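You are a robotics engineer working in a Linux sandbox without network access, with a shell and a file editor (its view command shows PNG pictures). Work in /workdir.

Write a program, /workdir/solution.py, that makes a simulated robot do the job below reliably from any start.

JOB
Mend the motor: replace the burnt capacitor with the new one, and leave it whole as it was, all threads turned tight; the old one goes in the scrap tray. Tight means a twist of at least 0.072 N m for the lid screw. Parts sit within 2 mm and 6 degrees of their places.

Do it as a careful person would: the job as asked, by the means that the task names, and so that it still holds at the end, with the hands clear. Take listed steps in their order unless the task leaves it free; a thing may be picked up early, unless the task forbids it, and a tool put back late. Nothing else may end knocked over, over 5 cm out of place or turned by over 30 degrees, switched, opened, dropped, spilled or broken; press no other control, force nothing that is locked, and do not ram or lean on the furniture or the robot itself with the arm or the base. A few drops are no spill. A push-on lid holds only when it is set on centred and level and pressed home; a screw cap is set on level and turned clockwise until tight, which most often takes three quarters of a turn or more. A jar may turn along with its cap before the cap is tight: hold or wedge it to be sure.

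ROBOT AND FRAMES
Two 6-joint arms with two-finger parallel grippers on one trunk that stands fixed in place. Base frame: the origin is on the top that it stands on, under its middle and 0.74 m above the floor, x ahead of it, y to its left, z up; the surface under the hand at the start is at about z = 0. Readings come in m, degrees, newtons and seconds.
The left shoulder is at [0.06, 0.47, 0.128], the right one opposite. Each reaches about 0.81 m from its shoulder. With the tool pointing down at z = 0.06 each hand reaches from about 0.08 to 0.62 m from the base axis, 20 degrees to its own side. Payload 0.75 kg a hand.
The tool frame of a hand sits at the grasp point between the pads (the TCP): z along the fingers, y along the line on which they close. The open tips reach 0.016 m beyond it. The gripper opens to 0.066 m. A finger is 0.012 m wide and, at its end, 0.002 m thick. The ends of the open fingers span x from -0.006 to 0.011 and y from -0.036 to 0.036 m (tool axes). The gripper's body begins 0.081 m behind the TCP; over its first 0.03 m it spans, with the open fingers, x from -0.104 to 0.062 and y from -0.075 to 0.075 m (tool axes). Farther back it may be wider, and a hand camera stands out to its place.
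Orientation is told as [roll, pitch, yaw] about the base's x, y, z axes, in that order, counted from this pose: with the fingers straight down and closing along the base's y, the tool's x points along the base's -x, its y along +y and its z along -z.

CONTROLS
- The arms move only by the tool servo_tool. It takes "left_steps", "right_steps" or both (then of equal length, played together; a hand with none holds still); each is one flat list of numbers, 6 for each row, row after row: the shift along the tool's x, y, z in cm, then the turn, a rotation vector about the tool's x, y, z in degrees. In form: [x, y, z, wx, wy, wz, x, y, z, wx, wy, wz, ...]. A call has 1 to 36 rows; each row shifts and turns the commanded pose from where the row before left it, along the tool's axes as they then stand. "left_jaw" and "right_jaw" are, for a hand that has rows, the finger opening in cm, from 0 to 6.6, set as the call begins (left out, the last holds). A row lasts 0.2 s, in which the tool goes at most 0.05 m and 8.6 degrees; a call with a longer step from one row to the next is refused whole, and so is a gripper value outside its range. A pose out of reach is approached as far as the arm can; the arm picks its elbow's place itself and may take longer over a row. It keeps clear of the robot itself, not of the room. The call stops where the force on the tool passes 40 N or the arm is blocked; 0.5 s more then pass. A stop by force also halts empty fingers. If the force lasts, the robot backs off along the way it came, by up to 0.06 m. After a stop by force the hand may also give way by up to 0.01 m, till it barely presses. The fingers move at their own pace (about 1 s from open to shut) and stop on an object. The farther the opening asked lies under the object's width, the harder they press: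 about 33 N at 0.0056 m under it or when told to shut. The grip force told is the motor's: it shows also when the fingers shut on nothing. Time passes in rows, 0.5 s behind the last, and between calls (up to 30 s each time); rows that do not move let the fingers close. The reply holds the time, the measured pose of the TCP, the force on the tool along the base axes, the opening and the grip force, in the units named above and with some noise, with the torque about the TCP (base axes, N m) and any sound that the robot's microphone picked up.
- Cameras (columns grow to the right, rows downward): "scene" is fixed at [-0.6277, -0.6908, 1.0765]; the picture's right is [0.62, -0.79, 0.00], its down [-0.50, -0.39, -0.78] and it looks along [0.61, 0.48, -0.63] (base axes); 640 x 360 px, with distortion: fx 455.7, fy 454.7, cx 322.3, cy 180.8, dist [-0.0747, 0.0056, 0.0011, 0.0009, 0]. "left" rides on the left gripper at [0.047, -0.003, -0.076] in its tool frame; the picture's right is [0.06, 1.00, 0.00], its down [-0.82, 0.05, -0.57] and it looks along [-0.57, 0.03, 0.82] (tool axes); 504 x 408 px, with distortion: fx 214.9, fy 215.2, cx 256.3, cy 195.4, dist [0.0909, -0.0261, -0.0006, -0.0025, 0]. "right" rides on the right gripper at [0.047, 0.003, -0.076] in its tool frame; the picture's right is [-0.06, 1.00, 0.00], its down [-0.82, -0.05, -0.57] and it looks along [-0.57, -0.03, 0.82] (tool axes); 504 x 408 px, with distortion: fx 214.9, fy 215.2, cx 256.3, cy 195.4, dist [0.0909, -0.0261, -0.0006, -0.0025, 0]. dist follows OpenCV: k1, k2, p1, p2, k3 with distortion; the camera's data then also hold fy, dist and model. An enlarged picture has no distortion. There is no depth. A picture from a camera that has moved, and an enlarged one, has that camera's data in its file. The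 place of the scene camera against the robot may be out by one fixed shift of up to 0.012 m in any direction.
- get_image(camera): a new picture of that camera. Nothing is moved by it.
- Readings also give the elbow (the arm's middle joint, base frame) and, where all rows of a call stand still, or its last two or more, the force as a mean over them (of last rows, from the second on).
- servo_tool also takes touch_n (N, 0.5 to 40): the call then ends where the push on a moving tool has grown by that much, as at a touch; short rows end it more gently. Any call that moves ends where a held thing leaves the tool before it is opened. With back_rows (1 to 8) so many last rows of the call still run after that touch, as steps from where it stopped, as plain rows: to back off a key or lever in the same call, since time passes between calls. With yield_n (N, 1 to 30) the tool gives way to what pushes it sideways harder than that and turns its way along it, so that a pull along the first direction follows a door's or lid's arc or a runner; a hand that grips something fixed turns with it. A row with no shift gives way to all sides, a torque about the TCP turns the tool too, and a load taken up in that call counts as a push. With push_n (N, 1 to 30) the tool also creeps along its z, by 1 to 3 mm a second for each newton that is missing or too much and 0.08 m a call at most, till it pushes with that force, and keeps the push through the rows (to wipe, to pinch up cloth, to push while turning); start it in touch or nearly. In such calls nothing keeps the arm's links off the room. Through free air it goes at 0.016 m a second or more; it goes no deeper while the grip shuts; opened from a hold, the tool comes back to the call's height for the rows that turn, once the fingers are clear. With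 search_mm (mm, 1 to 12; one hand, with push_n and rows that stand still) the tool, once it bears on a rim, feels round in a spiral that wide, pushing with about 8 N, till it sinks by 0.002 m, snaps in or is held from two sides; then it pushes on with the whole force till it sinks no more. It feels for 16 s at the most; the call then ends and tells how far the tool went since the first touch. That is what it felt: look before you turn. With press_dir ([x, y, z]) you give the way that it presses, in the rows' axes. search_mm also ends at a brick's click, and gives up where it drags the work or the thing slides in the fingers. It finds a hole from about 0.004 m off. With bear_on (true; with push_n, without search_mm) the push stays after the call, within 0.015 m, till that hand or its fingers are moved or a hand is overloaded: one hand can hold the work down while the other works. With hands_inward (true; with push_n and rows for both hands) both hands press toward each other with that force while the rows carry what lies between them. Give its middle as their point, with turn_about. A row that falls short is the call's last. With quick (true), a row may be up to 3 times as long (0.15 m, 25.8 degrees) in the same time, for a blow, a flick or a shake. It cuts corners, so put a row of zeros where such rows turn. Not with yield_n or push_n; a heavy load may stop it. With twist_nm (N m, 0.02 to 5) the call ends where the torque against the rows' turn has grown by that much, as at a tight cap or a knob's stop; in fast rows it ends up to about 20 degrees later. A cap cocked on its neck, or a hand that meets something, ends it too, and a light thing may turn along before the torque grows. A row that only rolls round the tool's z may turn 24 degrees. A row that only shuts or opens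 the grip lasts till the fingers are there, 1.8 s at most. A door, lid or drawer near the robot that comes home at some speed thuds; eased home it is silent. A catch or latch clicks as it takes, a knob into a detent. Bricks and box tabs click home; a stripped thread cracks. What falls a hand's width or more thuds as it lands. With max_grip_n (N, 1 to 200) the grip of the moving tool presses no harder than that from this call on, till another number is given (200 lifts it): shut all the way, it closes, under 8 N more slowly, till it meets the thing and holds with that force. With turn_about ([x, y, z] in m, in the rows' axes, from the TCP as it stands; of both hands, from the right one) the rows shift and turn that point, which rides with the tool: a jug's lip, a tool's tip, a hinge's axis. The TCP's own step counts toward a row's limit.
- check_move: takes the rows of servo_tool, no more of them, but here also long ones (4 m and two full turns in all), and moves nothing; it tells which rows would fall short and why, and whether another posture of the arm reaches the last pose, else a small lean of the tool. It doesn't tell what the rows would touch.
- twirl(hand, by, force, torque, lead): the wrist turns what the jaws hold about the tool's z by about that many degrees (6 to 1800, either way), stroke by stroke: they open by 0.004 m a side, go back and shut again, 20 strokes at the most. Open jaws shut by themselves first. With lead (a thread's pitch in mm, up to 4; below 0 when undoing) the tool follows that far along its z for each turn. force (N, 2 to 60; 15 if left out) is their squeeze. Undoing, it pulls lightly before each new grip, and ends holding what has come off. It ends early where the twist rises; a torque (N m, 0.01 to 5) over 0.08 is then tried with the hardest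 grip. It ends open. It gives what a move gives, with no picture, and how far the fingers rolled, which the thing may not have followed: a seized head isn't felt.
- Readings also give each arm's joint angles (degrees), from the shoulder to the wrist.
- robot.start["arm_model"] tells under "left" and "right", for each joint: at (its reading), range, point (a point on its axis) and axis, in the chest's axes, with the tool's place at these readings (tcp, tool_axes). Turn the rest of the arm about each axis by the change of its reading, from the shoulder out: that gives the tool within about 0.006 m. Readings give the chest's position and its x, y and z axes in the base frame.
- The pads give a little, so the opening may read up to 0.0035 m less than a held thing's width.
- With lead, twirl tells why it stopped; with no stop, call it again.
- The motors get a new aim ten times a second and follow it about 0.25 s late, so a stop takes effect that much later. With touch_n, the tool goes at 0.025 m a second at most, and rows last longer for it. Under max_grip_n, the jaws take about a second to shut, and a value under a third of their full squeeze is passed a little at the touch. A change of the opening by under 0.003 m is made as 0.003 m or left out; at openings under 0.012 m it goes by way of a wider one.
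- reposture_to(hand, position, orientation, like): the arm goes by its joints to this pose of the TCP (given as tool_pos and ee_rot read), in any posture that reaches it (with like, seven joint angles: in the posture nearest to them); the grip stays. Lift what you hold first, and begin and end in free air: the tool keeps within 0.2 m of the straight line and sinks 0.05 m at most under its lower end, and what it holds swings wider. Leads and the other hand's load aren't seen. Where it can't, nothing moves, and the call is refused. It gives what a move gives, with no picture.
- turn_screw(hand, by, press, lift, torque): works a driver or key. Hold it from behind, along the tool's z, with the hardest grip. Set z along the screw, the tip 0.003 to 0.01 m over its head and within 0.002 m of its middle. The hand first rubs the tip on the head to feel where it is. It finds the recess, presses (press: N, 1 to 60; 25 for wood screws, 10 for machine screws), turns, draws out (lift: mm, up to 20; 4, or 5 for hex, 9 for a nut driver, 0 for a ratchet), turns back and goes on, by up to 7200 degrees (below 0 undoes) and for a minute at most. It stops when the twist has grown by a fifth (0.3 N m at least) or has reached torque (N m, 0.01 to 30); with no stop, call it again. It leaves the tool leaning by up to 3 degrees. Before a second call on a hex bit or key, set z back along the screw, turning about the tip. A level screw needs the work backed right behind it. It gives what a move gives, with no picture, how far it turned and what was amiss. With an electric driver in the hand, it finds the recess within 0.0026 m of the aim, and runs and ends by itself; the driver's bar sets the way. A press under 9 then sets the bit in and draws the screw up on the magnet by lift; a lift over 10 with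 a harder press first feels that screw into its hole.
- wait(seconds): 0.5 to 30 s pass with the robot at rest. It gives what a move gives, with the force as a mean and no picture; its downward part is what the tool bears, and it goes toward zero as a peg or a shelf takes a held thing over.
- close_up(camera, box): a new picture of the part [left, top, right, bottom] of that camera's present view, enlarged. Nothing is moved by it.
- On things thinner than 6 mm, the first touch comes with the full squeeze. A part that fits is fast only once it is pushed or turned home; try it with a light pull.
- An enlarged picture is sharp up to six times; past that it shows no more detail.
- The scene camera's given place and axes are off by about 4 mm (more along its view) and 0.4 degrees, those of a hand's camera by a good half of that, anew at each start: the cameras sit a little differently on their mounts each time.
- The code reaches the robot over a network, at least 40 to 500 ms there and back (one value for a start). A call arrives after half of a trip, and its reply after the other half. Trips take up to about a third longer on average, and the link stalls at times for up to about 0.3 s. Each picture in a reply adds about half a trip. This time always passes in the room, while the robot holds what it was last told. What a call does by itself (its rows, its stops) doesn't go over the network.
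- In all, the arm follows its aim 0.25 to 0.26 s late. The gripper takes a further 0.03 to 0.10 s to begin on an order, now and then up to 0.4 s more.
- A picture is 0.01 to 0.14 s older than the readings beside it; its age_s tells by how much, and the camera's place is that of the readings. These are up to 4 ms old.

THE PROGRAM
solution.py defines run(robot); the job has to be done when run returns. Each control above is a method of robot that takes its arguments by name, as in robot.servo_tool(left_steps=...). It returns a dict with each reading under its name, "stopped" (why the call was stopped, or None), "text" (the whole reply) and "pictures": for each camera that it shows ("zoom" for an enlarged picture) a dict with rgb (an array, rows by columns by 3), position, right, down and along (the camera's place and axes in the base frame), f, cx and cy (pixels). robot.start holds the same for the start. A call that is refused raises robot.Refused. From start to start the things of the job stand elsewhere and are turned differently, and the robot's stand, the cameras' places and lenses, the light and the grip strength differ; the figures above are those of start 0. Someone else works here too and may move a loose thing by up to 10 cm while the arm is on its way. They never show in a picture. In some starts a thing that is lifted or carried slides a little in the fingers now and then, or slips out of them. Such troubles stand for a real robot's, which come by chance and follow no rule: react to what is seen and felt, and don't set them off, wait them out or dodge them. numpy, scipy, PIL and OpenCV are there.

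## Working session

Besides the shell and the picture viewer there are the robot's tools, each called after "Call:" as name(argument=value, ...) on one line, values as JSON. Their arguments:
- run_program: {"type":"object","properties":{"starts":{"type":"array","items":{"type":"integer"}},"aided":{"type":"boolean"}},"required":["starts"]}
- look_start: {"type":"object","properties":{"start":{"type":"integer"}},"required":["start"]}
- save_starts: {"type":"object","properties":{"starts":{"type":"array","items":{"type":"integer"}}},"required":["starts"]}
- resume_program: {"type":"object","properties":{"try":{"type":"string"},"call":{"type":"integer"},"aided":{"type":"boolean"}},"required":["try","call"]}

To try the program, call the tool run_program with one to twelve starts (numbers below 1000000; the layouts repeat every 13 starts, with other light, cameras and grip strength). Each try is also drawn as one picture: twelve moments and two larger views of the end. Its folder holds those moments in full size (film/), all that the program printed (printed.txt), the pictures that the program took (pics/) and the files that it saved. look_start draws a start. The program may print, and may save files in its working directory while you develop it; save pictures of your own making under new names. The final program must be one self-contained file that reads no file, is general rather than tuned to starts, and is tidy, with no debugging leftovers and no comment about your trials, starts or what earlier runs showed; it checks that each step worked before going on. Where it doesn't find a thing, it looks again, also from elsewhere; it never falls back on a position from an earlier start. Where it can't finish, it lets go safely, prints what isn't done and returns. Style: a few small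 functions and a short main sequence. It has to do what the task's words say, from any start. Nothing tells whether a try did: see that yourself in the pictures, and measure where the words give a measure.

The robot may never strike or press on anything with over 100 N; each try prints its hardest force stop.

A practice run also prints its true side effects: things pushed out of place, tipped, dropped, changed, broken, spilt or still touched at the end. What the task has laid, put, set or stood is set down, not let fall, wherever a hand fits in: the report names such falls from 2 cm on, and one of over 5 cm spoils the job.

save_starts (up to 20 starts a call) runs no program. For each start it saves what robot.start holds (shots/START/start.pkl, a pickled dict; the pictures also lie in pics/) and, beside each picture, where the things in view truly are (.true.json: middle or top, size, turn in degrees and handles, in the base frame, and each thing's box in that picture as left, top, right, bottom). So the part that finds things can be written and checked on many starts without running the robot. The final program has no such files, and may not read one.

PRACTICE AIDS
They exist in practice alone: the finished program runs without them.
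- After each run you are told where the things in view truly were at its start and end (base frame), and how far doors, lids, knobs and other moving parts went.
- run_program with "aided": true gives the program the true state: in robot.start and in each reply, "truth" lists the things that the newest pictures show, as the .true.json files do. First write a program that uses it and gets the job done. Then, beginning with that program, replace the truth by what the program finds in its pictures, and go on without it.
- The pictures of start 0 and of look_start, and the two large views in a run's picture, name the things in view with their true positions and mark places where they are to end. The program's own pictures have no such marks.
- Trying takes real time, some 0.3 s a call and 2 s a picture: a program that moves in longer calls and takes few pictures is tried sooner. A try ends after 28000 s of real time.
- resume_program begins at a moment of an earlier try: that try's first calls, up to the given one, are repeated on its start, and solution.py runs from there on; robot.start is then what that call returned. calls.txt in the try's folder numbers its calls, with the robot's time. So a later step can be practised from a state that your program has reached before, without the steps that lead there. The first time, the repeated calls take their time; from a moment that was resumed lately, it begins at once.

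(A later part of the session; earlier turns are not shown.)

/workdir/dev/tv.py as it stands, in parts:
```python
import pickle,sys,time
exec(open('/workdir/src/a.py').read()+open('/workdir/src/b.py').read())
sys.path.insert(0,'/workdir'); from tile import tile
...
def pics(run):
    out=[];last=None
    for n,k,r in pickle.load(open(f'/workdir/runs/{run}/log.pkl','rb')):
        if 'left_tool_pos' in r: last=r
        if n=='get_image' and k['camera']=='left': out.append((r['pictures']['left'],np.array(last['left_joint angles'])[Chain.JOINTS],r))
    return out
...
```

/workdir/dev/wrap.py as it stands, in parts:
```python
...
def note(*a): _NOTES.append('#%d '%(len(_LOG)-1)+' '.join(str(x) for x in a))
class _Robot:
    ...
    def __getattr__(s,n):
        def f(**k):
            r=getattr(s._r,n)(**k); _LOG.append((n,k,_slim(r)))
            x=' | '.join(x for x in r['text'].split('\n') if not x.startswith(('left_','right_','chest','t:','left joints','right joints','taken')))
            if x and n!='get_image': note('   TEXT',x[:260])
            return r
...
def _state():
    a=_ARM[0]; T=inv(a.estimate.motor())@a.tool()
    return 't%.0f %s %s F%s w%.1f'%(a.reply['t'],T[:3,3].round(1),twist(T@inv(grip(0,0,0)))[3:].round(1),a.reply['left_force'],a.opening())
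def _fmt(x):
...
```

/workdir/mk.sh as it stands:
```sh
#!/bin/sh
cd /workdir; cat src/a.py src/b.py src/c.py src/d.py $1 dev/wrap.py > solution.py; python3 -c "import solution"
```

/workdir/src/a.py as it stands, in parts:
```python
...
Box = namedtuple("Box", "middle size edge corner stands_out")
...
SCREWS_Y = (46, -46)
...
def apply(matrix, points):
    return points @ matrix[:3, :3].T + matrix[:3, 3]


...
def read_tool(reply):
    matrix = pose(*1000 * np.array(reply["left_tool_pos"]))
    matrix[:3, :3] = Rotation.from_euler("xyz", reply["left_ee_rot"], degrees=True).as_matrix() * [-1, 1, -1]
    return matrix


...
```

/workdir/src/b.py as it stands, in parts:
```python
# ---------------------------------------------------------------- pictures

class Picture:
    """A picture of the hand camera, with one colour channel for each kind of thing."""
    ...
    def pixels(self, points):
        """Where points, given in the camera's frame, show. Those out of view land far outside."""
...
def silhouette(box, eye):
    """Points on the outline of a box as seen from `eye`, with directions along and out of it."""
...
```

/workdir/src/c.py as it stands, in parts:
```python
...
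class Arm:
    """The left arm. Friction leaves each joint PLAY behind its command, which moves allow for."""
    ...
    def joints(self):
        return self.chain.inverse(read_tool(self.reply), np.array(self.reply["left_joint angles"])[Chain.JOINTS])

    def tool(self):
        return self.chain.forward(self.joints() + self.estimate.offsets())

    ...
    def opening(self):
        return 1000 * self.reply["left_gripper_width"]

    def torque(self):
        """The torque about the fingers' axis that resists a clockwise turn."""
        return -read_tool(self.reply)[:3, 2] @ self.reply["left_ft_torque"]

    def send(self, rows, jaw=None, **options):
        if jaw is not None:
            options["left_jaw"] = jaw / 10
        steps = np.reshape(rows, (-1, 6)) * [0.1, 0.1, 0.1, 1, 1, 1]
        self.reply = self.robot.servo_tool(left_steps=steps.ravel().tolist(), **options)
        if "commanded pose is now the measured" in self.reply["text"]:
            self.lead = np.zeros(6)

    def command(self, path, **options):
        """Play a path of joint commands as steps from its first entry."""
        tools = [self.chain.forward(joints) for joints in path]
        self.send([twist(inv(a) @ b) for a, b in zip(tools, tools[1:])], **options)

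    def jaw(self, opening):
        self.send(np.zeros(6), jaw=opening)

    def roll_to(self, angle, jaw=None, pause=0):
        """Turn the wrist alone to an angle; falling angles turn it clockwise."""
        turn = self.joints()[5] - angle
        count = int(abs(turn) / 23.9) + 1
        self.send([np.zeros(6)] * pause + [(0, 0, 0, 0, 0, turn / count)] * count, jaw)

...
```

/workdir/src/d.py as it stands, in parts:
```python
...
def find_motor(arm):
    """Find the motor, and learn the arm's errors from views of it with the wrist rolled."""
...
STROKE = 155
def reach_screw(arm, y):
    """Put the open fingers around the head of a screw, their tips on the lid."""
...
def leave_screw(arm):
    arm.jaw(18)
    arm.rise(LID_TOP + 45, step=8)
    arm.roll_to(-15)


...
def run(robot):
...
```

View /workdir/runs/034_start201/film.png

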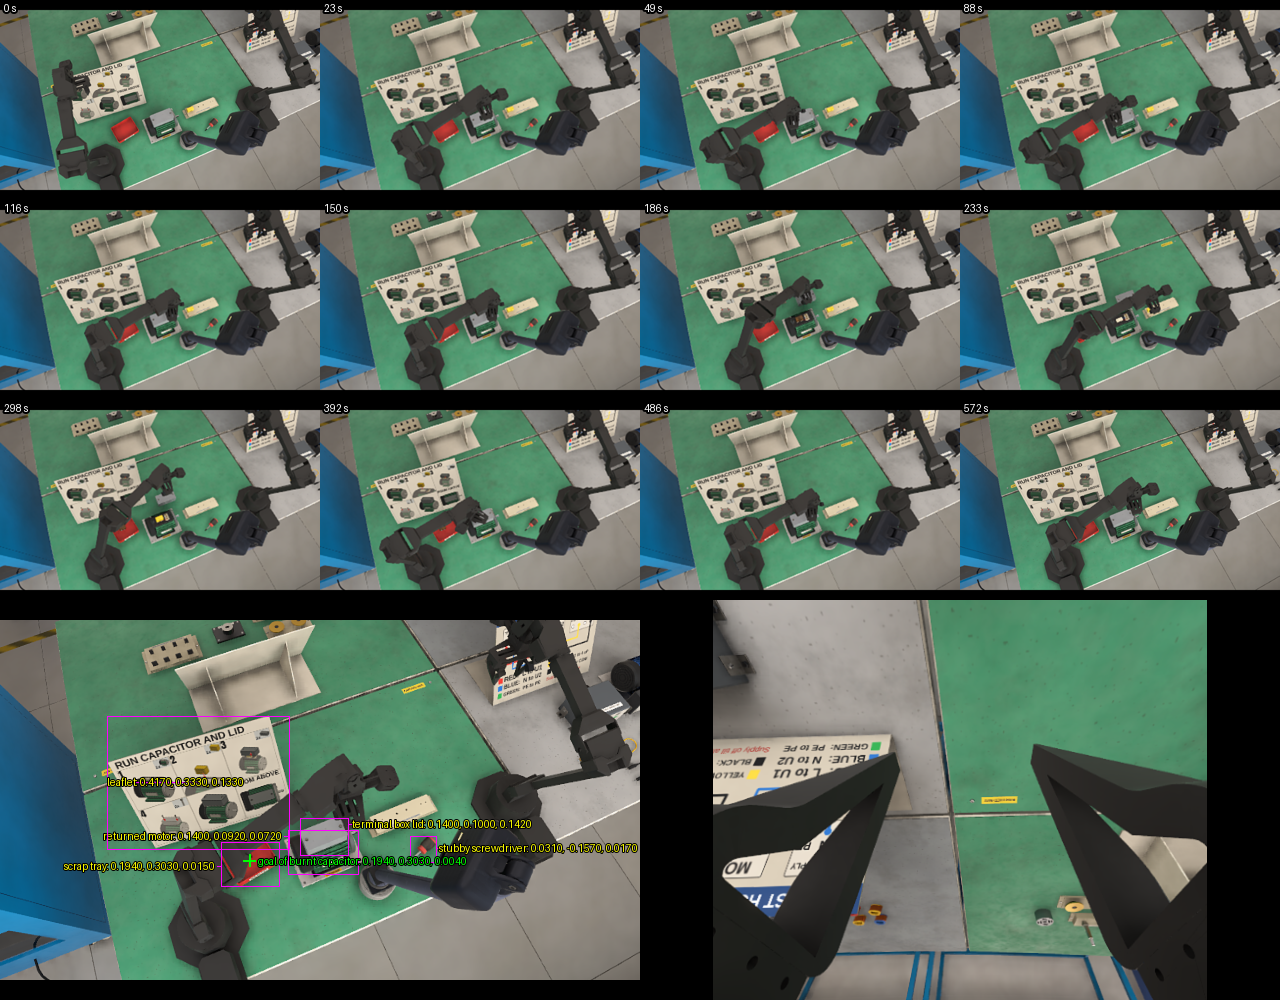

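```bash
cd /workdir; cat > dev/tl.py <<'E'
import pickle,sys,time,glob,cv2
exec(open('/workdir/src/a.py').read()+open('/workdir/src/b.py').read())
sys.path.insert(0,'/workdir'); from tile import tile
np.set_printoptions(precision=2,suppress=True,linewidth=190)
def load(run): return pickle.load(open(f'/workdir/runs/{run}/log.pkl','rb'))
def truth(r,name): return [([round(1000*c) for c in t['centre']],round(t['yaw']),t['tilt']) for t in r.get('truth',[]) if name in t['name'] and 'centre' in t]
def picture(run,L,i):
    d=dict(L[i][2]['pictures']['left']); d['rgb']=cv2.imread(glob.glob(f'/workdir/runs/{run}/pics/{i:03d}_left.png')[0])[:,:,::-1].copy(); return Picture(d)
def draw(p,items,s=2,crop=None,label=''):
    im=cv2.resize(p.data['rgb'][:,:,::-1],None,fx=s,fy=s,interpolation=cv2.INTER_CUBIC)
    for box,V,*c in items:
        for u in p.pixels(apply(V,silhouette(Box(*box),inv(V)[:3,3])[0])):
            if abs(u).max()<3000: cv2.circle(im,tuple(np.round(((u+.5)*s-.5)*16).astype(int)),14,c[0] if c else (255,0,255),-1,cv2.LINE_AA,4)
    im=im if crop is None else im[crop[1]*s:crop[3]*s,crop[0]*s:crop[2]*s].copy()
    cv2.putText(im,label,(4,16),0,0.55,(0,255,255),1); return im
def show(run,i,crop=None,s=2):
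    L,E=load(run); it=[(b,e[3]) for e in E if e[0]==i for b in e[1]]
    return draw(picture(run,L,i),it,s,crop,f'{run[-6:]} #{i}')
def calls(run,a,b,name='lid screw',step=1):
    L,E=load(run)
    for i in range(a,b,step):
        n,k,r=L[i]
        if 'left_tool_pos' in r: print(i,n[:5],r['t'],np.round(np.array(r['left_tool_pos'])*1000,1),r['left_joint angles'],r['left_force'],r['left_ft_torque'][2],round(r['left_gripper_width']*1000,1),truth(r,name))
E
cat > t.py <<'E'
exec(open('dev/tl.py').read())
calls('034_start201',249,262); calls('034_start201',262,303,step=3); print(); calls('034_start201',343,356); calls('034_start201',356,395,step=4)
E
python3 t.py | cut -c1-200; grep -n -E "TEXT|stroke|mean_t|sink|held_pose" runs/034_start200/notes.txt | cut -c1-170 | tail -42
```

```text
249 servo 350.5 [142.3 151.5 176.2] [75.2, -3.9, 0.0, 104.5, 0.5, 80.8, -11.7] [0.8, -1.6, 1.2] 0.0 17.7 [([140, 146, 152], -48, 0), ([140, 54, 152], -57, 0)]
250 servo 353.1 [142.1 151.5 176.3] [75.2, -3.9, 0.0, 104.5, 0.5, 80.7, 154.3] [0.4, -1.1, 1.3] 0.04 17.7 [([140, 146, 152], -48, 0), ([140, 54, 152], -57, 0)]
251 servo 357.5 [143.4 151.5 176.4] [75.1, -3.9, 0.0, 104.6, 0.4, 80.6, -153.6] [2.1, -3.4, 0.3] 0.03 7.8 [([140, 146, 152], 6, 0), ([140, 54, 152], -57, 0)]
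252 servo 361.5 [142.  151.8 176.5] [75.2, -4.0, 0.0, 104.6, 0.6, 80.8, 153.4] [-0.2, 0.8, -1.0] 0.0 16.8 [([140, 146, 152], 5, 0), ([140, 54, 152], -57, 0)]
253 servo 366.3 [143.3 151.7 176.4] [75.1, -4.0, 0.0, 104.6, 0.4, 80.7, -153.3] [0.8, 0.9, 0.5] 0.02 7.8 [([140, 146, 151], 58, 0), ([140, 54, 152], -57, 0)]
254 servo 370.3 [142.4 151.6 176.5] [75.1, -4.0, 0.0, 104.6, 0.6, 80.7, 153.5] [0.4, 1.6, -1.8] 0.0 16.8 [([140, 146, 151], 58, 0), ([140, 54, 152], -57, 0)]
255 servo 374.9 [143.1 151.8 176.5] [75.1, -4.0, 0.0, 104.7, 0.5, 80.6, -153.6] [0.4, -0.5, -0.8] 0.02 7.8 [([140, 146, 150], 112, 0), ([140, 54, 152], -57, 0)]
256 servo 378.9 [142.1 151.4 176.7] [75.1, -4.0, 0.0, 104.6, 0.7, 80.6, 153.2] [-0.2, 1.0, -1.5] 0.0 16.8 [([140, 146, 150], 112, 0), ([140, 54, 152], -57, 0)]
257 servo 383.3 [143.4 151.5 176.2] [75.0, -4.0, 0.0, 104.7, 0.5, 80.5, -153.3] [1.5, -2.9, 0.4] -0.02 7.8 [([140, 146, 150], 169, 0), ([140, 54, 152], -57, 0)]
258 servo 387.3 [142.3 151.5 176.7] [75.1, -4.0, 0.0, 104.6, 0.7, 80.6, 153.5] [0.5, -0.2, -0.7] 0.0 16.8 [([140, 146, 150], 169, 0), ([140, 54, 152], -57, 0)]
259 servo 391.7 [143.4 151.9 176.5] [75.0, -4.0, 0.0, 104.7, 0.5, 80.5, -153.2] [-0.7, 0.7, 0.0] 0.05 7.8 [([140, 146, 149], -102, 0), ([140, 54, 152], -57, 0)]
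260 servo 395.7 [142.7 152.  176.8] [75.1, -4.0, 0.0, 104.6, 0.6, 80.8, 153.5] [0.0, -0.1, -1.7] 0.01 16.8 [([140, 146, 149], -102, 0), ([140, 54, 152], -57, 0)]
261 servo 396.5 [142.8 152.  176.9] [75.1, -4.0, 0.0, 104.6, 0.6, 80.8, 154.0] [0.5, 0.7, -0.9] 0.0 16.8 [([140, 146, 149], -102, 0), ([140, 54, 152], -57, 0)]
262 servo 397.5 [142.7 151.9 177. ] [75.1, -4.0, 0.0, 104.6, 0.6, 80.8, 150.3] [0.3, -0.1, -2.4] 0.04 16.8 [([140, 146, 149], -102, 0), ([140, 54, 152], -57, 0)]
265 servo 399.9 [142.4 151.9 177.4] [75.1, -4.1, 0.0, 104.5, 0.7, 80.8, 138.2] [0.6, 0.3, -1.1] -0.02 16.8 [([140, 146, 149], -102, 0), ([140, 54, 152], -57, 0)]
268 servo 402.3 [142.6 151.8 177.6] [75.1, -4.1, 0.0, 104.5, 0.6, 80.8, 126.2] [-0.3, -0.8, 0.2] 0.01 16.8 [([140, 146, 149], -102, 0), ([140, 54, 152], -57, 0)]
271 servo 404.7 [142.4 151.6 177.8] [75.1, -4.1, 0.0, 104.5, 0.7, 80.8, 114.0] [-0.5, 0.3, 0.1] 0.0 16.8 [([140, 146, 149], -102, 0), ([140, 54, 152], -57, 0)]
274 servo 407.1 [142.6 151.4 177.9] [75.1, -4.1, 0.0, 104.5, 0.7, 80.7, 102.0] [-0.5, -1.2, 0.2] 0.0 16.8 [([140, 146, 149], -102, 0), ([140, 54, 152], -57, 0)]
277 servo 409.6 [142.3 151.2 177.8] [75.1, -4.1, 0.0, 104.5, 0.7, 80.7, 90.6] [0.9, -2.5, 1.5] -0.01 16.8 [([140, 146, 149], -102, 0), ([140, 54, 152], -57, 0)]
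280 servo 412.1 [142.  151.5 177.8] [75.1, -4.1, 0.0, 104.5, 0.8, 80.7, 82.6] [-1.1, 2.8, 3.3] 0.14 7.5 [([140, 146, 149], -103, 0), ([140, 54, 152], -57, 0)]
283 servo 414.7 [141.8 151.8 177.5] [75.1, -4.2, 0.0, 104.6, 0.8, 80.8, 70.7] [-1.8, 4.0, 3.6] 0.06 7.5 [([140, 146, 149], -104, 0), ([140, 54, 152], -57, 0)]
286 servo 417.3 [141.1 152.1 177.5] [75.2, -4.2, 0.0, 104.6, 0.8, 80.9, 58.9] [-1.5, 0.0, 0.9] 0.06 7.2 [([140, 146, 149], -104, 0), ([140, 54, 152], -57, 0)]
289 servo 419.7 [140.7 152.8 177.6] [75.3, -4.2, 0.0, 104.7, 0.8, 81.0, 46.5] [-1.2, 4.7, 2.4] 0.05 6.6 [([140, 146, 149], -104, 0), ([140, 54, 152], -57, 0)]
292 servo 422.1 [140.3 153.6 177.8] [75.3, -4.2, 0.0, 104.7, 0.8, 81.3, 34.9] [-3.2, 6.3, 0.0] 0.11 6.3 [([140, 146, 149], -104, 0), ([140, 54, 152], -57, 0)]
295 servo 424.5 [140.2 154.5 177.7] [75.2, -4.2, 0.0, 104.7, 0.8, 81.5, 26.3] [-4.3, 8.3, 1.4] -0.01 5.4 [([140, 146, 149], -104, 0), ([140, 54, 152], -57, 0)]
298 servo 426.9 [141.  155.3 177.6] [75.1, -4.2, 0.0, 104.7, 0.7, 81.7, 14.8] [-2.7, 9.8, 0.7] 0.14 3.6 [([140, 146, 149], -102, 0), ([140, 54, 152], -57, 0)]
301 servo 429.5 [137.7 154.1 177.7] [75.5, -4.3, 0.0, 104.8, 1.0, 81.5, 6.3] [-1.0, 0.8, -0.1] 0.02 0.0 [([140, 146, 149], -20, 0), ([140, 54, 152], -58, 0)]

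343 servo 466.2 [144.9  60.1 176. ] [78.1, 13.2, 0.0, 82.8, 0.5, 85.8, -8.8] [0.2, -3.4, 0.9] -0.02 17.7 [([140, 54, 152], -57, 0)]
344 servo 468.8 [144.6  60.2 176.2] [78.1, 13.1, 0.0, 82.8, 0.6, 85.8, 154.1] [0.1, 0.2, -1.3] -0.01 17.7 [([140, 54, 152], -57, 0)]
345 servo 473.4 [144.3  60.  176.2] [78.1, 13.1, 0.0, 82.9, 0.6, 85.7, -153.6] [1.2, -3.1, 0.9] 0.02 7.8 [([140, 54, 152], -4, 0)]
346 servo 477.4 [144.4  60.3 176.7] [78.1, 13.0, 0.0, 82.8, 0.6, 85.8, 153.7] [0.5, 0.0, -0.6] -0.02 16.8 [([140, 54, 152], -4, 0)]
347 servo 481.9 [144.2  60.2 176.2] [78.1, 13.1, 0.0, 82.9, 0.7, 85.7, -153.2] [-0.1, -2.6, 1.3] 0.04 7.8 [([140, 54, 151], 50, 0)]
348 servo 485.9 [144.4  60.6 176.6] [78.0, 13.0, 0.0, 82.9, 0.7, 85.9, 153.7] [0.4, -1.1, -0.4] -0.03 16.8 [([140, 54, 151], 50, 0)]
349 servo 490.4 [144.   60.4 176.1] [78.1, 13.0, 0.0, 82.9, 0.6, 85.8, -153.8] [-0.8, -0.5, -0.6] -0.01 7.8 [([140, 54, 150], 102, 0)]
350 servo 494.3 [144.4  60.1 177.1] [78.1, 13.0, 0.0, 82.8, 0.6, 85.8, 153.5] [-0.8, -1.2, 0.2] 0.02 16.8 [([140, 54, 150], 102, 0)]
351 servo 498.7 [144.3  60.1 176.5] [78.1, 13.0, 0.0, 82.9, 0.7, 85.7, -153.2] [0.2, -3.4, -0.2] -0.01 7.8 [([140, 54, 150], 155, 0)]
352 servo 502.8 [144.4  60.7 177.6] [78.0, 12.9, 0.0, 82.7, 0.7, 85.9, 153.2] [-0.3, 0.9, -1.1] 0.01 16.8 [([140, 54, 150], 154, 0)]
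353 servo 507.1 [144.3  60.4 177.2] [78.1, 13.0, 0.0, 82.8, 0.6, 85.8, -152.9] [0.6, -2.2, -0.5] 0.05 7.5 [([140, 54, 149], -120, 0)]
354 servo 511.1 [144.2  60.7 177.9] [78.1, 12.9, 0.0, 82.7, 0.7, 86.0, 153.1] [1.1, -2.5, 0.4] 0.0 17.4 [([140, 54, 149], -120, 0)]
355 servo 511.9 [144.2  60.7 177.9] [78.1, 12.9, 0.0, 82.7, 0.6, 86.0, 153.7] [0.2, -0.8, 0.0] -0.04 17.4 [([140, 54, 149], -120, 0)]
356 servo 512.7 [144.2  60.7 178. ] [78.1, 12.9, 0.0, 82.7, 0.6, 86.0, 150.3] [0.6, -3.1, 0.9] 0.04 17.4 [([140, 54, 149], -120, 0)]
360 servo 516.1 [144.4  60.7 178.1] [78.1, 12.9, 0.0, 82.8, 0.6, 85.9, 134.2] [0.7, -2.6, 0.3] 0.0 17.4 [([140, 54, 149], -120, 0)]
364 servo 519.4 [144.2  60.8 178.2] [78.1, 12.8, 0.0, 82.8, 0.6, 85.9, 118.4] [-0.2, -0.5, 0.7] 0.0 17.4 [([140, 54, 149], -120, 0)]
368 servo 522.6 [144.3  60.7 178.2] [78.1, 12.8, 0.0, 82.8, 0.6, 85.8, 102.3] [-0.2, -1.5, 0.6] 0.02 17.4 [([140, 54, 149], -120, 0)]
372 servo 526.0 [144.5  60.4 178.6] [78.1, 12.8, 0.0, 82.8, 0.4, 85.7, 90.1] [0.1, 0.4, 0.6] -0.02 7.2 [([140, 54, 149], -120, 0)]
376 servo 529.3 [144.3  60.3 178.8] [78.1, 12.8, 0.0, 82.7, 0.6, 85.8, 74.5] [-0.2, 0.3, -0.1] 0.06 7.5 [([140, 54, 149], -119, 0)]
380 servo 532.5 [142.9  60.6 179.2] [78.2, 12.8, 0.0, 82.7, 0.7, 86.0, 58.3] [-0.4, 1.5, 1.4] 0.02 7.5 [([140, 54, 149], -119, 0)]
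384 servo 535.7 [142.2  61.5 178.7] [78.2, 12.7, 0.0, 82.8, 0.9, 86.2, 42.0] [-2.6, 6.2, 0.4] 0.0 6.9 [([140, 54, 149], -119, 0)]
388 servo 539.0 [141.9  62.7 178.8] [78.3, 12.7, 0.0, 82.9, 0.7, 86.5, 26.4] [-3.0, 8.1, 0.4] 0.0 6.3 [([140, 54, 149], -119, 0)]
392 servo 542.2 [141.7  63.7 178.8] [78.3, 12.7, 0.0, 82.9, 0.7, 86.8, 14.5] [-2.8, 10.4, 3.2] 0.06 3.3 [([140, 54, 149], -101, 0)]
286:#338    TEXT stops so far: 1, the hardest at 41 N
287:#338 mean_torque (17) 0.084 
288:#339    TEXT stops so far: 1, the hardest at 41 N
290:#340    TEXT stops so far: 1, the hardest at 41 N
291:#341    TEXT stops so far: 1, the hardest at 41 N
293:#342    TEXT stops so far: 1, the hardest at 41 N
294:#343    TEXT stops so far: 1, the hardest at 41 N
295:#344    TEXT stops so far: 1, the hardest at 41 N
296:#345    TEXT stops so far: 1, the hardest at 41 N
298:#347    TEXT stops so far: 1, the hardest at 41 N
300:#348    TEXT stops so far: 1, the hardest at 41 N
301:#349    TEXT stops so far: 1, the hardest at 41 N
302:#350    TEXT stops so far: 1, the hardest at 41 N
303:#351    TEXT stops so far: 1, the hardest at 41 N
304:#352    TEXT stops so far: 1, the hardest at 41 N
305:#353    TEXT stops so far: 1, the hardest at 41 N
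306:#354    TEXT stops so far: 1, the hardest at 41 N
307:#355    TEXT stops so far: 1, the hardest at 41 N
308:#356    TEXT stops so far: 1, the hardest at 41 N
309:#357    TEXT stops so far: 1, the hardest at 41 N
310:#358    TEXT stops so far: 1, the hardest at 41 N
311:#359    TEXT stops so far: 1, the hardest at 41 N
313:#360    TEXT stops so far: 1, the hardest at 41 N
314:#361    TEXT stops so far: 1, the hardest at 41 N
315:#362    TEXT stops so far: 1, the hardest at 41 N
316:#363    TEXT stops so far: 1, the hardest at 41 N
317:#363 sink (4) False t543 [  0.1 -48.1 178.3] [-0.5 -0.1 -0.3] F[-1.4, 1.3, 0.3] w18.3
319:#364    TEXT stops so far: 1, the hardest at 41 N
320:#365    TEXT stops so far: 1, the hardest at 41 N
321:#365 stroke (2)  t551 [  2.4 -48.1 178.1] [  -0.    -0.9 -144.3] F[1.0, -3.0, -0.6] w7.8
322:#366    TEXT stops so far: 1, the hardest at 41 N
323:#367    TEXT stops so far: 1, the hardest at 41 N
324:#367 stroke (2)  t560 [  2.1 -47.8 177.9] [  -0.    -0.9 -144.4] F[1.5, -3.3, -0.7] w7.8
325:#368    TEXT stops so far: 1, the hardest at 41 N
326:#369    TEXT stops so far: 1, the hardest at 41 N
327:#369 stroke (2)  t568 [  1.7 -47.4 178. ] [   0.2   -0.7 -144.4] F[0.8, -2.1, -0.7] w7.8
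328:#370    TEXT stops so far: 1, the hardest at 41 N
329:#371    TEXT stops so far: 1, the hardest at 41 N
330:#371 stroke (2)  t577 [  1.5 -47.4 178. ] [   0.1   -0.7 -144.4] F[-0.5, -1.1, 0.7] w7.8
331:#372    TEXT stops so far: 1, the hardest at 41 N
332:#373    TEXT stops so far: 1, the hardest at 41 N | stopped in row 18 (left hand): the held thing left the tool; the commanded pose is now the measured one
333:#374    TEXT stops so far: 1, the hardest at 41 N
```

```bash
cd /workdir; sed -i "s/if not x.startswith(('left_','right_','chest','t:',/if not x.startswith(('stops so far','left_','right_','chest','t:',/" dev/wrap.py; cat > t.py <<'E'
exec(open('dev/tl.py').read())
import re
for run in ('034_start200','034_start201','034_start202'):
    L,E=load(run); print(run,'grip',max(r.get('left_grasp_force',0) for n,k,r in L))
    for side in (0,1):
        o=[];last=None
        for i,(n,k,r) in enumerate(L):
            for c,yaw,t in truth(r,'lid screw'):
                if (c[1]>100)==(side==0) and abs(c[0]-140)<5 and (last is None or abs(yaw-last)>0): o.append('%d:%d/%d'%(i,yaw,c[2])); last=yaw
        print('  ',*o)
E
python3 t.py; for r in 200 202; do grep -v "TEXT stops so far: 1, the hardest at 41 N$" runs/034_start$r/notes.txt | grep -E -A32 "scrap_old" | cut -c1-230;  grep -E "mean_t" runs/034_start$r/notes.txt; done
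```

```text
034_start200 grip 33.7
   3:-90/149 40:-141/150 41:-140/150 42:166/150 43:167/150 44:106/151 46:49/152 47:50/152 48:-3/152 49:0/152 50:-50/152 51:-51/152 103:-50/163 104:-51/209 228:-50/171 237:-51/165 244:-57/152 261:-3/152 262:-4/152 263:53/151 265:109/150 266:108/150 267:161/149 269:-60/149 291:-61/149 293:-63/149 294:-64/149 303:-65/149 317:-66/149 327:-67/149
   3:-90/149 69:-142/150 71:166/150 73:113/151 74:114/151 75:58/152 77:2/152 79:-50/152 80:-49/152 104:-50/209 228:-49/174 235:-50/167 365:7/152 367:61/151 368:60/151 369:114/150 370:113/150 371:169/150 372:168/150 373:-72/149
034_start201 grip 32.6
   3:-90/149 34:-142/150 35:-141/150 36:166/150 38:114/151 40:59/152 42:3/152 43:4/152 44:-48/152 212:-47/217 218:-48/170 219:-47/172 234:-48/152 251:6/152 252:5/152 253:58/151 255:112/150 257:169/150 259:-102/149 279:-103/149 283:-104/149 297:-101/149 298:-102/149 300:-54/149 301:-20/149 303:-19/149 327:-22/149 328:-26/149
   3:-90/149 64:-142/150 66:165/150 67:166/150 68:113/151 69:114/151 70:58/152 72:3/152 73:4/152 74:-55/153 75:-54/152 212:-53/217 213:-54/195 234:-57/152 299:-58/152 329:-57/152 345:-4/152 347:50/151 349:102/150 351:155/150 352:154/150 353:-120/149 373:-119/149 390:-99/149 392:-101/149 393:-28/149 422:-30/149 423:-31/149
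034_start202 grip 32.8
   3:-90/149 34:-142/150 36:165/150 38:112/151 39:113/151 40:58/152 41:59/152 42:5/152 43:6/152 44:-47/152 45:-46/152 218:-47/215 222:-46/170 243:47/152 263:101/152 265:154/151 267:-153/150 269:-99/149 270:-100/149 271:45/149 292:44/149 299:43/149 306:42/149 316:41/149 327:40/149 340:39/149
   3:-90/149 64:-142/150 66:165/150 67:166/150 68:114/151 70:59/152 72:4/152 73:2/152 74:-46/152 222:-45/173 223:-46/175 232:-45/169 233:-46/166 243:22/152 263:21/152 358:74/152 360:130/151 362:-176/150 363:-177/150 364:-122/150 365:-123/150 366:-46/149 386:-47/149 390:-48/149 400:-49/149 411:-50/149 421:-51/149 433:-52/149
#154 scrap_old_capacitor (40)  t263 [-99.4 199.2  26.1] [10.  -1.  -0.6] F[-0.4, -2.4, -2.5] w33.9
#159 spot (0) ([169.4 -81.5  50.    0.    0.   -5. ] 0.561) 
#159   fit [20] [1.] moved [-0.4 -0.5  0.6  0.   0.   5.4]
#159 find_near (2) [169.  -81.9  50.6   0.    0.    0.4] 
#159 find (5) [169.  -81.9  50.    0.    0.    0.4] 
#162   fit [20] [1.] moved [-0.2  0.   0.3  0.1 -0.   0.2]
#163 jaw (1)  t277 [  17.2 -190.5   80.6] [-15.5  -0.9  -0.6] F[0.1, 2.4, 0.9] w33.9
#165 settle (2)  t279 [  15.1 -187.9   70.4] [-14.2  -0.5  -0.1] F[-1.3, 5.4, -0.8] w33.9
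#172 sink (7) True t286 [  14.2 -185.3   44.6] [-11.7   0.1   0. ] F[-0.6, 3.7, -1.0] w33.9
#173 jaw (1)  t287 [  15.  -185.1   45. ] [-11.7  -0.    0. ] F[0.8, 0.2, 0.5] w18.7
#179   fit [150] [0.31] moved [-0.2 -0.3  0.3 -0.1  0.   0. ]
#179   fit [20] [0.75] moved [-0.1 -0.8  1.4  1.4 -0.6 -0.5]
#179 held_pose (0) [   0.5   -0.1   -5.7 -119.8 -121.    14.7] 
#182 settle (2)  t300 [  0.2  13.7 166.6] [-15.9  -0.3   0.5] F[-0.6, 0.9, -0.9] w18.7
#189 sink (5) False t307 [  0.8  12.3 157.6] [-14.6   0.1   0.8] F[-0.2, -2.0, 0.0] w18.7
#192    TEXT the left tool went since the first touch: [-0.0014, 0.0006, -0.0048] | stops so far: 1, the hardest at 41 N | stopped in row 3 (left hand): it sank and bears again, or is held from two sides; the commanded pose is now
#195    TEXT heard: snap | stops so far: 1, the hardest at 41 N
#198 jaw (1)  t333 [  3.5  12.  140.4] [-17.5  -2.1  -0.3] F[3.4, 6.8, 18.4] w33.1
#203   fit [150, 34] [0.47 0.74] moved [-0.1  0.6  0.1  0.1  0.   0. ]
#203 fit_new_capacitor (49)  t338 [ -0.  -11.3 214.6] [ 0.1 -0.  -0.2] F[1.6, -4.4, 1.3] w33.9
#207 spot (0) ([297.   17.6  40.    0.    0.    0. ] 0.889) 
#207   fit [56] [1.] moved [-1.   0.7 -0.2 -0.2  0.   0.1]
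#207 find_near (2) [296.   18.3  39.8  -0.2   0.    0.1] 
#207 find (4) [296.   18.3  40.    0.    0.    0.1] 
#211 settle (4)  t352 [148.1 -71.8  61.2] [-3.9 -2.1 -0.7] F[1.3, -3.1, -1.2] w65.9
#221 sink (10) True t361 [144.9 -67.1  29.4] [-0.4 -0.3 -0.7] F[-0.9, 1.2, -0.7] w65.9
#222 jaw (1)  t363 [145.3 -67.4  29.7] [-0.5 -0.5 -0.7] F[2.5, -2.1, 1.1] w55.0
#227   fit [150] [0.16] moved [ 0.1  0.   0.2 -0.  -0.   0. ]
#227   fit [56] [0.81] moved [-0.1  2.6 -0.4  0.2  0.2 -0.3]
#227 held_pose (0) [ -17.4   -0.1  -10.6 -126.8 -127.4   -0. ] 
#229 settle (2)  t373 [  0.4  18.8 173.5] [-2.4 -0.9  0.3] F[0.9, -3.3, -0.5] w55.0
#231   fit [150] [0.08] moved [ 0.  -0.1  0.1 -0.  -0.  -0. ]
#231   fit [56] [0.84] moved [0.  0.  0.  0.  0.1 0. ]
#287 mean_torque (17) 0.008 
#304 mean_torque (17) 0.096 
#321 mean_torque (17) 0.085 
#338 mean_torque (17) 0.084 
#147 scrap_old_capacitor (35)  t259 [ 59.5 257.2  31.2] [ 5.2  6.8 -0.5] F[-0.2, -0.1, -0.5] w33.8
#152 spot (0) ([160.8 -81.2  50.    0.    0.  -10. ] 0.430) 
#152   fit [20] [0.85] moved [-0.3 -2.3 -1.  -0.   0.2  9.9]
#152 find_near (2) [160.1 -83.4  49.   -0.    0.2  -0.1] 
#152 find (5) [160.1 -83.4  50.    0.    0.   -0.1] 
#155   fit [20] [0.95] moved [-0.6 -0.1 -0.9 -0.   0.  -0.3]
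#156 jaw (1)  t274 [  15.  -188.    80.8] [-15.5  -0.5  -0.4] F[-0.9, 2.8, 0.8] w33.8
#158 settle (2)  t276 [  15.9 -190.2   72.7] [-14.7  -0.6  -0.8] F[-0.7, -0.8, 1.1] w33.8
#168 sink (10) True t286 [  15.  -185.3   41.5] [-11.4  -0.1  -0.9] F[0.4, -0.3, -0.4] w33.8
#169 jaw (1)  t287 [  14.  -185.8   41.3] [-11.5   0.1  -0.7] F[-0.2, -1.2, -0.1] w18.7
#175   fit [150] [0.32] moved [-0.5 -0.3  0.2 -0.   0.  -0. ]
#175   fit [20] [0.84] moved [-0.1 -1.5  2.8 -0.3 -0.3 -0.1]
#175 held_pose (0) [  -0.4   -0.1   -6.9 -121.1 -121.4   12.8] 
#178 settle (2)  t300 [ -0.5  15.1 164.9] [-14.2  -0.2  -0. ] F[-1.2, 3.5, -1.9] w18.7
#186 sink (6) False t308 [ -0.7  12.4 152.6] [-12.6   0.3  -0.1] F[-0.7, -2.5, -3.0] w18.7
#189    TEXT the left tool went since the first touch: [-0.0006, 0.0012, -0.0033]
#192    TEXT heard: snap
#195 jaw (1)  t335 [  0.9  15.1 139.8] [-15.6  -1.4   0.4] F[7.4, 2.6, 22.7] w32.8
#200   fit [150, 34] [0.48 0.72] moved [ 0.1  0.3  0.3  0.  -0.  -0. ]
#200 fit_new_capacitor (53)  t340 [ -0.6 -10.6 214.8] [ 0.  -0.2 -0. ] F[0.6, -5.3, 1.8] w33.8
#204 spot (0) ([287.4  15.3  40.    0.    0.    0. ] 0.939) 
#204   fit [56] [0.96] moved [ 0.3 -0.3 -1.2 -0.1  0.  -0.1]
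#204 find_near (2) [287.7  14.9  38.8  -0.1   0.   -0.1] 
#204 find (4) [287.7  14.9  40.    0.    0.   -0.1] 
#207 settle (3)  t353 [146.2 -70.3  60.5] [-3.5 -1.9 -0.3] F[0.6, -0.2, 1.2] w65.9
#215 sink (8) True t361 [142.7 -64.2  27.8] [-0.2 -0.2 -0.4] F[1.5, -2.7, -0.5] w65.9
#216 jaw (1)  t363 [142.8 -64.1  27.9] [-0.2 -0.2 -0.4] F[1.0, -1.4, 0.6] w55.1
#221   fit [150] [0.22] moved [-0.1  0.   0.1 -0.   0.  -0. ]
#221   fit [56] [0.86] moved [-0.6 -1.6 -0.5  0.2  0.3 -0.2]
#221 held_pose (0) [ -21.6   -0.6  -10.5 -126.8 -127.3   -0.1] 
#224 settle (3)  t374 [ -0.1  23.1 173.1] [-3.2 -0.8 -0. ] F[-0.1, -4.3, -0.9] w55.1
#226   fit [150] [0.2] moved [-0.1 -0.3  0.4 -0.1 -0.  -0. ]
#226   fit [56] [0.83] moved [ 0.  -0.  -0.   0.1  0.1 -0. ]
#289 mean_torque (17) -0.001 
#306 mean_torque (17) 0.099 
#323 mean_torque (17) 0.090 
#340 mean_torque (17) 0.103 
#384 mean_torque (17) 0.004 
#401 mean_torque (17) 0.085 
#418 mean_torque (17) 0.094 
#435 mean_torque (17) 0.091 
```

```bash
cd /workdir; cat > dev/e.py <<'E'

def yaw(arm,y):
    s=[t for t in arm.reply.get('truth',[]) if t['name']=='lid screw']
    return min(s,key=lambda t:abs(t['centre'][1]*1000-(arm.estimate.state[19]+y)))['yaw'] if s else None
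def dev_run(robot):
    arm=Arm(robot); find_motor(arm)
    for y in SCREWS_Y:
        reach_screw(arm,y)
        if y<0:
            j=arm.joints(); arm.command([j,j+arm.SHOULDER*0.45])
        arm.roll_to(-100,jaw=17); arm.roll_to(100,jaw=0,pause=5); o=['undone',yaw(arm,y)]
        arm.roll_to(STROKE,jaw=17,pause=3)
        j0=arm.joints()[5]
        arm.send([np.zeros(6)]*5+[(0,0,0,0,0,23.8)]*13,jaw=0,twist_nm=0.05)
        o+=['stroke %.0f'%(j0-arm.joints()[5]),bool(arm.reply['stopped']),yaw(arm,y),'z%.1f w%.1f'%(arm.tool()[2,3],arm.opening())]
        for nm in (0.06,0.072,0.08,0.09):
            arm.roll_to(0,jaw=17,pause=3); arm.jaw(0); j0=arm.joints()[5]
            arm.send([(0,0,0,0,0,2)]*12,twist_nm=nm)
            o+=['|',nm,'%.0f'%(j0-arm.joints()[5]),'Y' if arm.reply['stopped'] else 'n',yaw(arm,y),'z%.1f'%arm.tool()[2,3]]
        arm.roll_to(0,jaw=17,pause=3); arm.jaw(0); r=[]
        for _ in range(10): arm.send((0,0,0,0,0,3)); r.append(arm.torque())
        o+=['| mean %.3f'%np.mean(r),yaw(arm,y),'w%.1f'%arm.opening(),arm.reply['left_grasp_force']]
        note('RES',*o); leave_screw(arm)
E
./mk.sh dev/e.py
```

```text
(no output)
```

Call:
run_program(starts=[201,203,204,205,206,207,208,209], aided=true)

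```text
start 201: the program ran to its end; ended at 132 s after 110 calls; force stops 0; side effects: none; picture: runs/035_start201/film.png
truly, at the start (base frame, m): terminal box lid middle [0.14, 0.1, 0.142], turned -90.0 degrees; new capacitor middle [0.156, -0.083, 0.034], turned -90.0 degrees; scrap top [0.194, 0.303, 0.004], turned -80.0 degrees; leaflet middle [0.417, 0.333, 0.133], turned -94.0 degrees; scrap tray middle [0.194, 0.303, 0.015], turned -80.0 degrees; returned motor middle [0.14, 0.092, 0.072], turned -90.0 degrees
truly, at the end (base frame, m): terminal box lid middle [0.14, 0.1, 0.142], turned -90.0 degrees; new capacitor middle [0.156, -0.083, 0.034], turned -90.0 degrees; lid screw middle [0.14, 0.054, 0.149], turned -96.0 degrees; scrap top [0.194, 0.303, 0.004], turned -80.0 degrees; returned motor middle [0.14, 0.092, 0.072], turned -90.0 degrees; stubby screwdriver middle [0.031, -0.157, 0.017], turned 110.0 degrees; scrap tray middle [0.194, 0.303, 0.015], turned -80.0 degrees; leaflet middle [0.417, 0.333, 0.133], turned -94.0 degrees

start 203: the program ran to its end; ended at 161 s after 113 calls; force stops 0; side effects: none; picture: runs/035_start203/film.png
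truly, at the start (base frame, m): terminal box lid middle [0.14, 0.1, 0.142], turned -90.0 degrees; new capacitor middle [0.156, -0.083, 0.034], turned -90.0 degrees; leaflet middle [0.364, 0.444, 0.133], turned -94.0 degrees; scrap tray middle [0.176, 0.309, 0.015], turned -87.0 degrees; returned motor middle [0.14, 0.092, 0.072], turned -90.0 degrees
truly, at the end (base frame, m): terminal box lid middle [0.14, 0.1, 0.142], turned -90.0 degrees; new capacitor middle [0.156, -0.083, 0.034], turned -90.0 degrees; lid screw middle [0.14, 0.054, 0.149], turned -102.0 degrees; returned motor middle [0.14, 0.092, 0.072], turned -90.0 degrees; stubby screwdriver middle [-0.021, -0.127, 0.017], turned 93.0 degrees; scrap tray middle [0.176, 0.309, 0.015], turned -87.0 degrees

start 204: the program ran to its end; ended at 140 s after 108 calls; force stops 0; side effects: none; picture: runs/035_start204/film.png
truly, at the start (base frame, m): terminal box lid middle [0.14, 0.1, 0.142], turned -90.0 degrees; new capacitor middle [0.156, -0.083, 0.034], turned -90.0 degrees; scrap top [0.261, 0.341, 0.004], turned -82.0 degrees; leaflet middle [0.461, 0.28, 0.133], turned -84.0 degrees; scrap tray middle [0.261, 0.341, 0.015], turned -82.0 degrees
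truly, at the end (base frame, m): terminal box lid middle [0.14, 0.1, 0.142], turned -90.0 degrees; new capacitor middle [0.156, -0.083, 0.034], turned -90.0 degrees; lid screw middle [0.14, 0.054, 0.149], turned -96.0 degrees; returned motor middle [0.14, 0.092, 0.072], turned -90.0 degrees; stubby screwdriver middle [-0.027, -0.136, 0.017], turned 91.0 degrees; scrap tray middle [0.261, 0.341, 0.015], turned -82.0 degrees; leaflet middle [0.461, 0.28, 0.133], turned -84.0 degrees

start 205: the program ran to its end; ended at 156 s after 112 calls; force stops 0; side effects: none; picture: runs/035_start205/film.png
truly, at the start (base frame, m): terminal box lid middle [0.14, 0.05, 0.142], turned -90.0 degrees; new capacitor middle [0.156, -0.133, 0.034], turned -90.0 degrees; scrap top [0.141, 0.243, 0.004], turned -90.0 degrees; leaflet middle [0.355, 0.374, 0.133], turned -87.0 degrees; scrap tray middle [0.141, 0.243, 0.015], turned -90.0 degrees; returned motor middle [0.14, 0.042, 0.072], turned -90.0 degrees
truly, at the end (base frame, m): terminal box lid middle [0.14, 0.05, 0.142], turned -90.0 degrees; new capacitor middle [0.156, -0.133, 0.034], turned -90.0 degrees; lid screw middle [0.14, 0.004, 0.149], turned -73.0 degrees; scrap top [0.141, 0.243, 0.004], turned -90.0 degrees; returned motor middle [0.14, 0.042, 0.072], turned -90.0 degrees; stubby screwdriver middle [0.025, -0.15, 0.017], turned 100.0 degrees; scrap tray middle [0.141, 0.243, 0.015], turned -90.0 degrees; leaflet middle [0.355, 0.374, 0.133], turned -87.0 degrees

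start 206: the program ran to its end; ended at 151 s after 110 calls; force stops 0; side effects: none; picture: runs/035_start206/film.png
truly, at the start (base frame, m): terminal box lid middle [0.14, 0.1, 0.142], turned -90.0 degrees; new capacitor middle [0.156, -0.083, 0.034], turned -90.0 degrees; scrap top [0.252, 0.365, 0.004], turned -83.0 degrees; leaflet middle [0.471, 0.328, 0.133], turned -88.0 degrees; scrap tray middle [0.252, 0.365, 0.015], turned -83.0 degrees
truly, at the end (base frame, m): terminal box lid middle [0.14, 0.1, 0.142], turned -90.0 degrees; new capacitor middle [0.156, -0.083, 0.034], turned -90.0 degrees; lid screw middle [0.14, 0.054, 0.149], turned -91.0 degrees; returned motor middle [0.14, 0.092, 0.072], turned -90.0 degrees; stubby screwdriver middle [0.043, -0.111, 0.017], turned 110.0 degrees; scrap tray middle [0.252, 0.365, 0.015], turned -83.0 degrees; leaflet middle [0.471, 0.328, 0.133], turned -88.0 degrees

start 207: the program ran to its end; ended at 147 s after 108 calls; force stops 0; side effects: none; picture: runs/035_start207/film.png
truly, at the start (base frame, m): terminal box lid middle [0.14, 0.1, 0.142], turned -90.0 degrees; new capacitor middle [0.156, -0.083, 0.034], turned -90.0 degrees; scrap top [0.069, 0.292, 0.004], turned -97.0 degrees; leaflet middle [0.363, 0.442, 0.133], turned -91.0 degrees; returned motor middle [0.14, 0.092, 0.072], turned -90.0 degrees; scrap tray middle [0.069, 0.292, 0.015], turned -97.0 degrees
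truly, at the end (base frame, m): terminal box lid middle [0.14, 0.1, 0.142], turned -90.0 degrees; new capacitor middle [0.156, -0.083, 0.034], turned -90.0 degrees; lid screw middle [0.14, 0.054, 0.149], turned -91.0 degrees; scrap top [0.069, 0.292, 0.004], turned -97.0 degrees; returned motor middle [0.14, 0.092, 0.072], turned -90.0 degrees; stubby screwdriver middle [0.033, -0.117, 0.017], turned 49.0 degrees; scrap tray middle [0.069, 0.292, 0.015], turned -97.0 degrees

start 208: the program ran to its end; ended at 148 s after 117 calls; force stops 0; side effects: none; picture: runs/035_start208/film.png
truly, at the start (base frame, m): terminal box lid middle [0.14, 0.05, 0.142], turned -90.0 degrees; new capacitor middle [0.156, -0.133, 0.034], turned -90.0 degrees; scrap top [0.147, 0.255, 0.004], turned -58.0 degrees; leaflet middle [0.39, 0.266, 0.133], turned -102.0 degrees; scrap tray middle [0.147, 0.255, 0.015], turned -58.0 degrees; returned motor middle [0.14, 0.042, 0.072], turned -90.0 degrees
truly, at the end (base frame, m): terminal box lid middle [0.14, 0.05, 0.142], turned -90.0 degrees; new capacitor middle [0.156, -0.133, 0.034], turned -90.0 degrees; lid screw middle [0.14, 0.004, 0.149], turned -100.0 degrees; scrap top [0.147, 0.255, 0.004], turned -58.0 degrees; returned motor middle [0.14, 0.042, 0.072], turned -90.0 degrees; stubby screwdriver middle [0.062, -0.128, 0.017], turned 71.0 degrees; scrap tray middle [0.147, 0.255, 0.015], turned -58.0 degrees; leaflet middle [0.39, 0.266, 0.133], turned -102.0 degrees

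start 209: the program ran to its end; ended at 153 s after 108 calls; force stops 0; side effects: none; picture: runs/035_start209/film.png
truly, at the start (base frame, m): terminal box lid middle [0.14, 0.1, 0.142], turned -90.0 degrees; new capacitor middle [0.156, -0.083, 0.034], turned -90.0 degrees; scrap top [0.2, 0.377, 0.004], turned -113.0 degrees; leaflet middle [0.405, 0.369, 0.133], turned -90.0 degrees; scrap tray middle [0.2, 0.377, 0.015], turned -113.0 degrees; returned motor middle [0.14, 0.092, 0.072], turned -90.0 degrees
truly, at the end (base frame, m): terminal box lid middle [0.14, 0.1, 0.142], turned -90.0 degrees; new capacitor middle [0.156, -0.083, 0.034], turned -90.0 degrees; lid screw middle [0.14, 0.054, 0.149], turned -91.0 degrees; scrap top [0.2, 0.377, 0.004], turned -113.0 degrees; returned motor middle [0.14, 0.092, 0.072], turned -90.0 degrees; stubby screwdriver middle [0.064, -0.149, 0.017], turned 89.0 degrees; scrap tray middle [0.2, 0.377, 0.015], turned -113.0 degrees; leaflet middle [0.405, 0.369, 0.133], turned -90.0 degrees
```

```bash
cd /workdir; grep -h RES runs/035_*/notes.txt | cut -c1-250; grep -h TEXT runs/035_start201/notes.txt | cut -c1-250 | head
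```

```text
#60 RES undone 109.0 stroke 205 True -99.0 z179.1 w7.5 | 0.06 1 Y -99.0 z179.1 | 0.072 1 Y -99.0 z179.3 | 0.08 1 Y -99.0 z179.4 | 0.09 23 n -100.0 z179.6 | mean 0.092 -101.0 w7.5 31.9
#107 RES undone 108.0 stroke 196 True -95.0 z178.0 w7.8 | 0.06 1 Y -95.0 z178.1 | 0.072 1 Y -95.0 z178.2 | 0.08 2 Y -95.0 z178.2 | 0.09 3 Y -95.0 z178.2 | mean 0.093 -96.0 w7.5 31.9
#63 RES undone 101.0 stroke 208 True -80.0 z177.9 w7.8 | 0.06 11 Y -89.0 z177.8 | 0.072 10 Y -94.0 z177.7 | 0.08 10 Y -95.0 z177.8 | 0.09 23 n -98.0 z177.9 | mean 0.092 -100.0 w7.8 32.8
#110 RES undone 108.0 stroke 204 True -96.0 z177.9 w7.8 | 0.06 4 Y -96.0 z177.9 | 0.072 9 Y -97.0 z178.0 | 0.08 24 n -97.0 z178.1 | 0.09 24 n -98.0 z178.1 | mean 0.092 -102.0 w7.8 33.2
#60 RES undone 109.0 stroke 197 True -88.0 z177.9 w7.6 | 0.06 3 Y -91.0 z178.0 | 0.072 3 Y -92.0 z178.0 | 0.08 7 Y -94.0 z177.9 | 0.09 14 Y -100.0 z178.3 | mean 0.085 -101.0 w7.8 33.4
#105 RES undone 108.0 stroke 206 True -83.0 z178.2 w7.8 | 0.06 13 Y -89.0 z178.3 | 0.072 2 Y -92.0 z178.4 | 0.08 5 Y -94.0 z178.5 | 0.09 7 Y -95.0 z178.6 | mean 0.100 -96.0 w7.3 33.1
#60 RES undone 108.0 stroke 209 True -72.0 z178.1 w7.6 | 0.06 24 n -89.0 z178.2 | 0.072 7 Y -93.0 z178.3 | 0.08 8 Y -94.0 z178.3 | 0.09 23 n -95.0 z178.3 | mean 0.089 -96.0 w7.6 32.9
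#109 RES undone 109.0 stroke 58 True 51.0 z178.3 w8.0 | 0.06 24 n 27.0 z178.2 | 0.072 24 n 4.0 z178.3 | 0.08 23 n -20.0 z178.2 | 0.09 23 n -43.0 z178.2 | mean 0.016 -73.0 w8.0 33.3
#61 RES undone 103.0 stroke 16 True 86.0 z177.9 w7.8 | 0.06 24 n 63.0 z177.9 | 0.072 24 n 40.0 z177.9 | 0.08 24 n 16.0 z177.7 | 0.09 23 n -8.0 z177.7 | mean 0.018 -37.0 w7.8 32.9
#107 RES undone 107.0 stroke 127 True -17.0 z177.9 w7.8 | 0.06 24 n -41.0 z178.0 | 0.072 23 n -64.0 z177.9 | 0.08 23 n -85.0 z178.2 | 0.09 4 Y -89.0 z178.2 | mean 0.070 -91.0 w7.8 32.9
#60 RES undone 108.0 stroke 215 True -79.0 z178.1 w7.8 | 0.06 10 Y -88.0 z178.1 | 0.072 4 Y -91.0 z178.5 | 0.08 17 Y -92.0 z179.0 | 0.09 18 Y -93.0 z179.1 | mean 0.086 -94.0 w7.4 31.3
#105 RES undone 109.0 stroke 82 True 28.0 z178.1 w7.8 | 0.06 24 n 4.0 z178.3 | 0.072 24 n -19.0 z178.4 | 0.08 23 n -43.0 z178.3 | 0.09 23 n -65.0 z178.2 | mean 0.057 -91.0 w7.7 31.2
#63 RES undone 109.0 stroke 209 True -74.0 z177.7 w7.6 | 0.06 16 Y -89.0 z177.7 | 0.072 4 Y -91.0 z177.7 | 0.08 3 Y -92.0 z177.7 | 0.09 6 Y -92.0 z177.6 | mean 0.096 -95.0 w7.8 32.9
#114 RES undone 109.0 stroke 209 True -72.0 z177.8 w7.6 | 0.06 18 Y -88.0 z178.6 | 0.072 14 Y -91.0 z178.6 | 0.08 23 n -93.0 z178.9 | 0.09 9 Y -94.0 z178.9 | mean 0.077 -100.0 w0.0 25.3
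#59 RES undone 108.0 stroke 212 True -84.0 z178.4 w8.0 | 0.06 5 Y -89.0 z178.4 | 0.072 7 Y -95.0 z178.3 | 0.08 8 Y -96.0 z178.4 | 0.09 11 Y -97.0 z178.4 | mean 0.092 -98.0 w7.7 33.1
#105 RES undone 109.0 stroke 78 True 31.0 z178.4 w7.7 | 0.06 24 n 8.0 z178.6 | 0.072 23 n -15.0 z178.5 | 0.08 24 n -39.0 z178.4 | 0.09 23 n -62.0 z178.1 | mean 0.038 -90.0 w7.7 32.9
#36    TEXT stopped in row 16 (left hand): the torque grew by the amount asked; the commanded pose is now the measured one
#39    TEXT stopped in row 3 (left hand): the torque grew by the amount asked; the commanded pose is now the measured one
#42    TEXT stopped in row 3 (left hand): the torque grew by the amount asked; the commanded pose is now the measured one
#45    TEXT stopped in row 3 (left hand): the torque grew by the amount asked; the commanded pose is now the measured one
#83    TEXT stopped in row 14 (left hand): the torque grew by the amount asked; the commanded pose is now the measured one
#86    TEXT stopped in row 3 (left hand): the torque grew by the amount asked; the commanded pose is now the measured one
#89    TEXT stopped in row 3 (left hand): the torque grew by the amount asked; the commanded pose is now the measured one
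#92    TEXT stopped in row 3 (left hand): the torque grew by the amount asked; the commanded pose is now the measured one
#95    TEXT stopped in row 3 (left hand): the torque grew by the amount asked; the commanded pose is now the measured one
```

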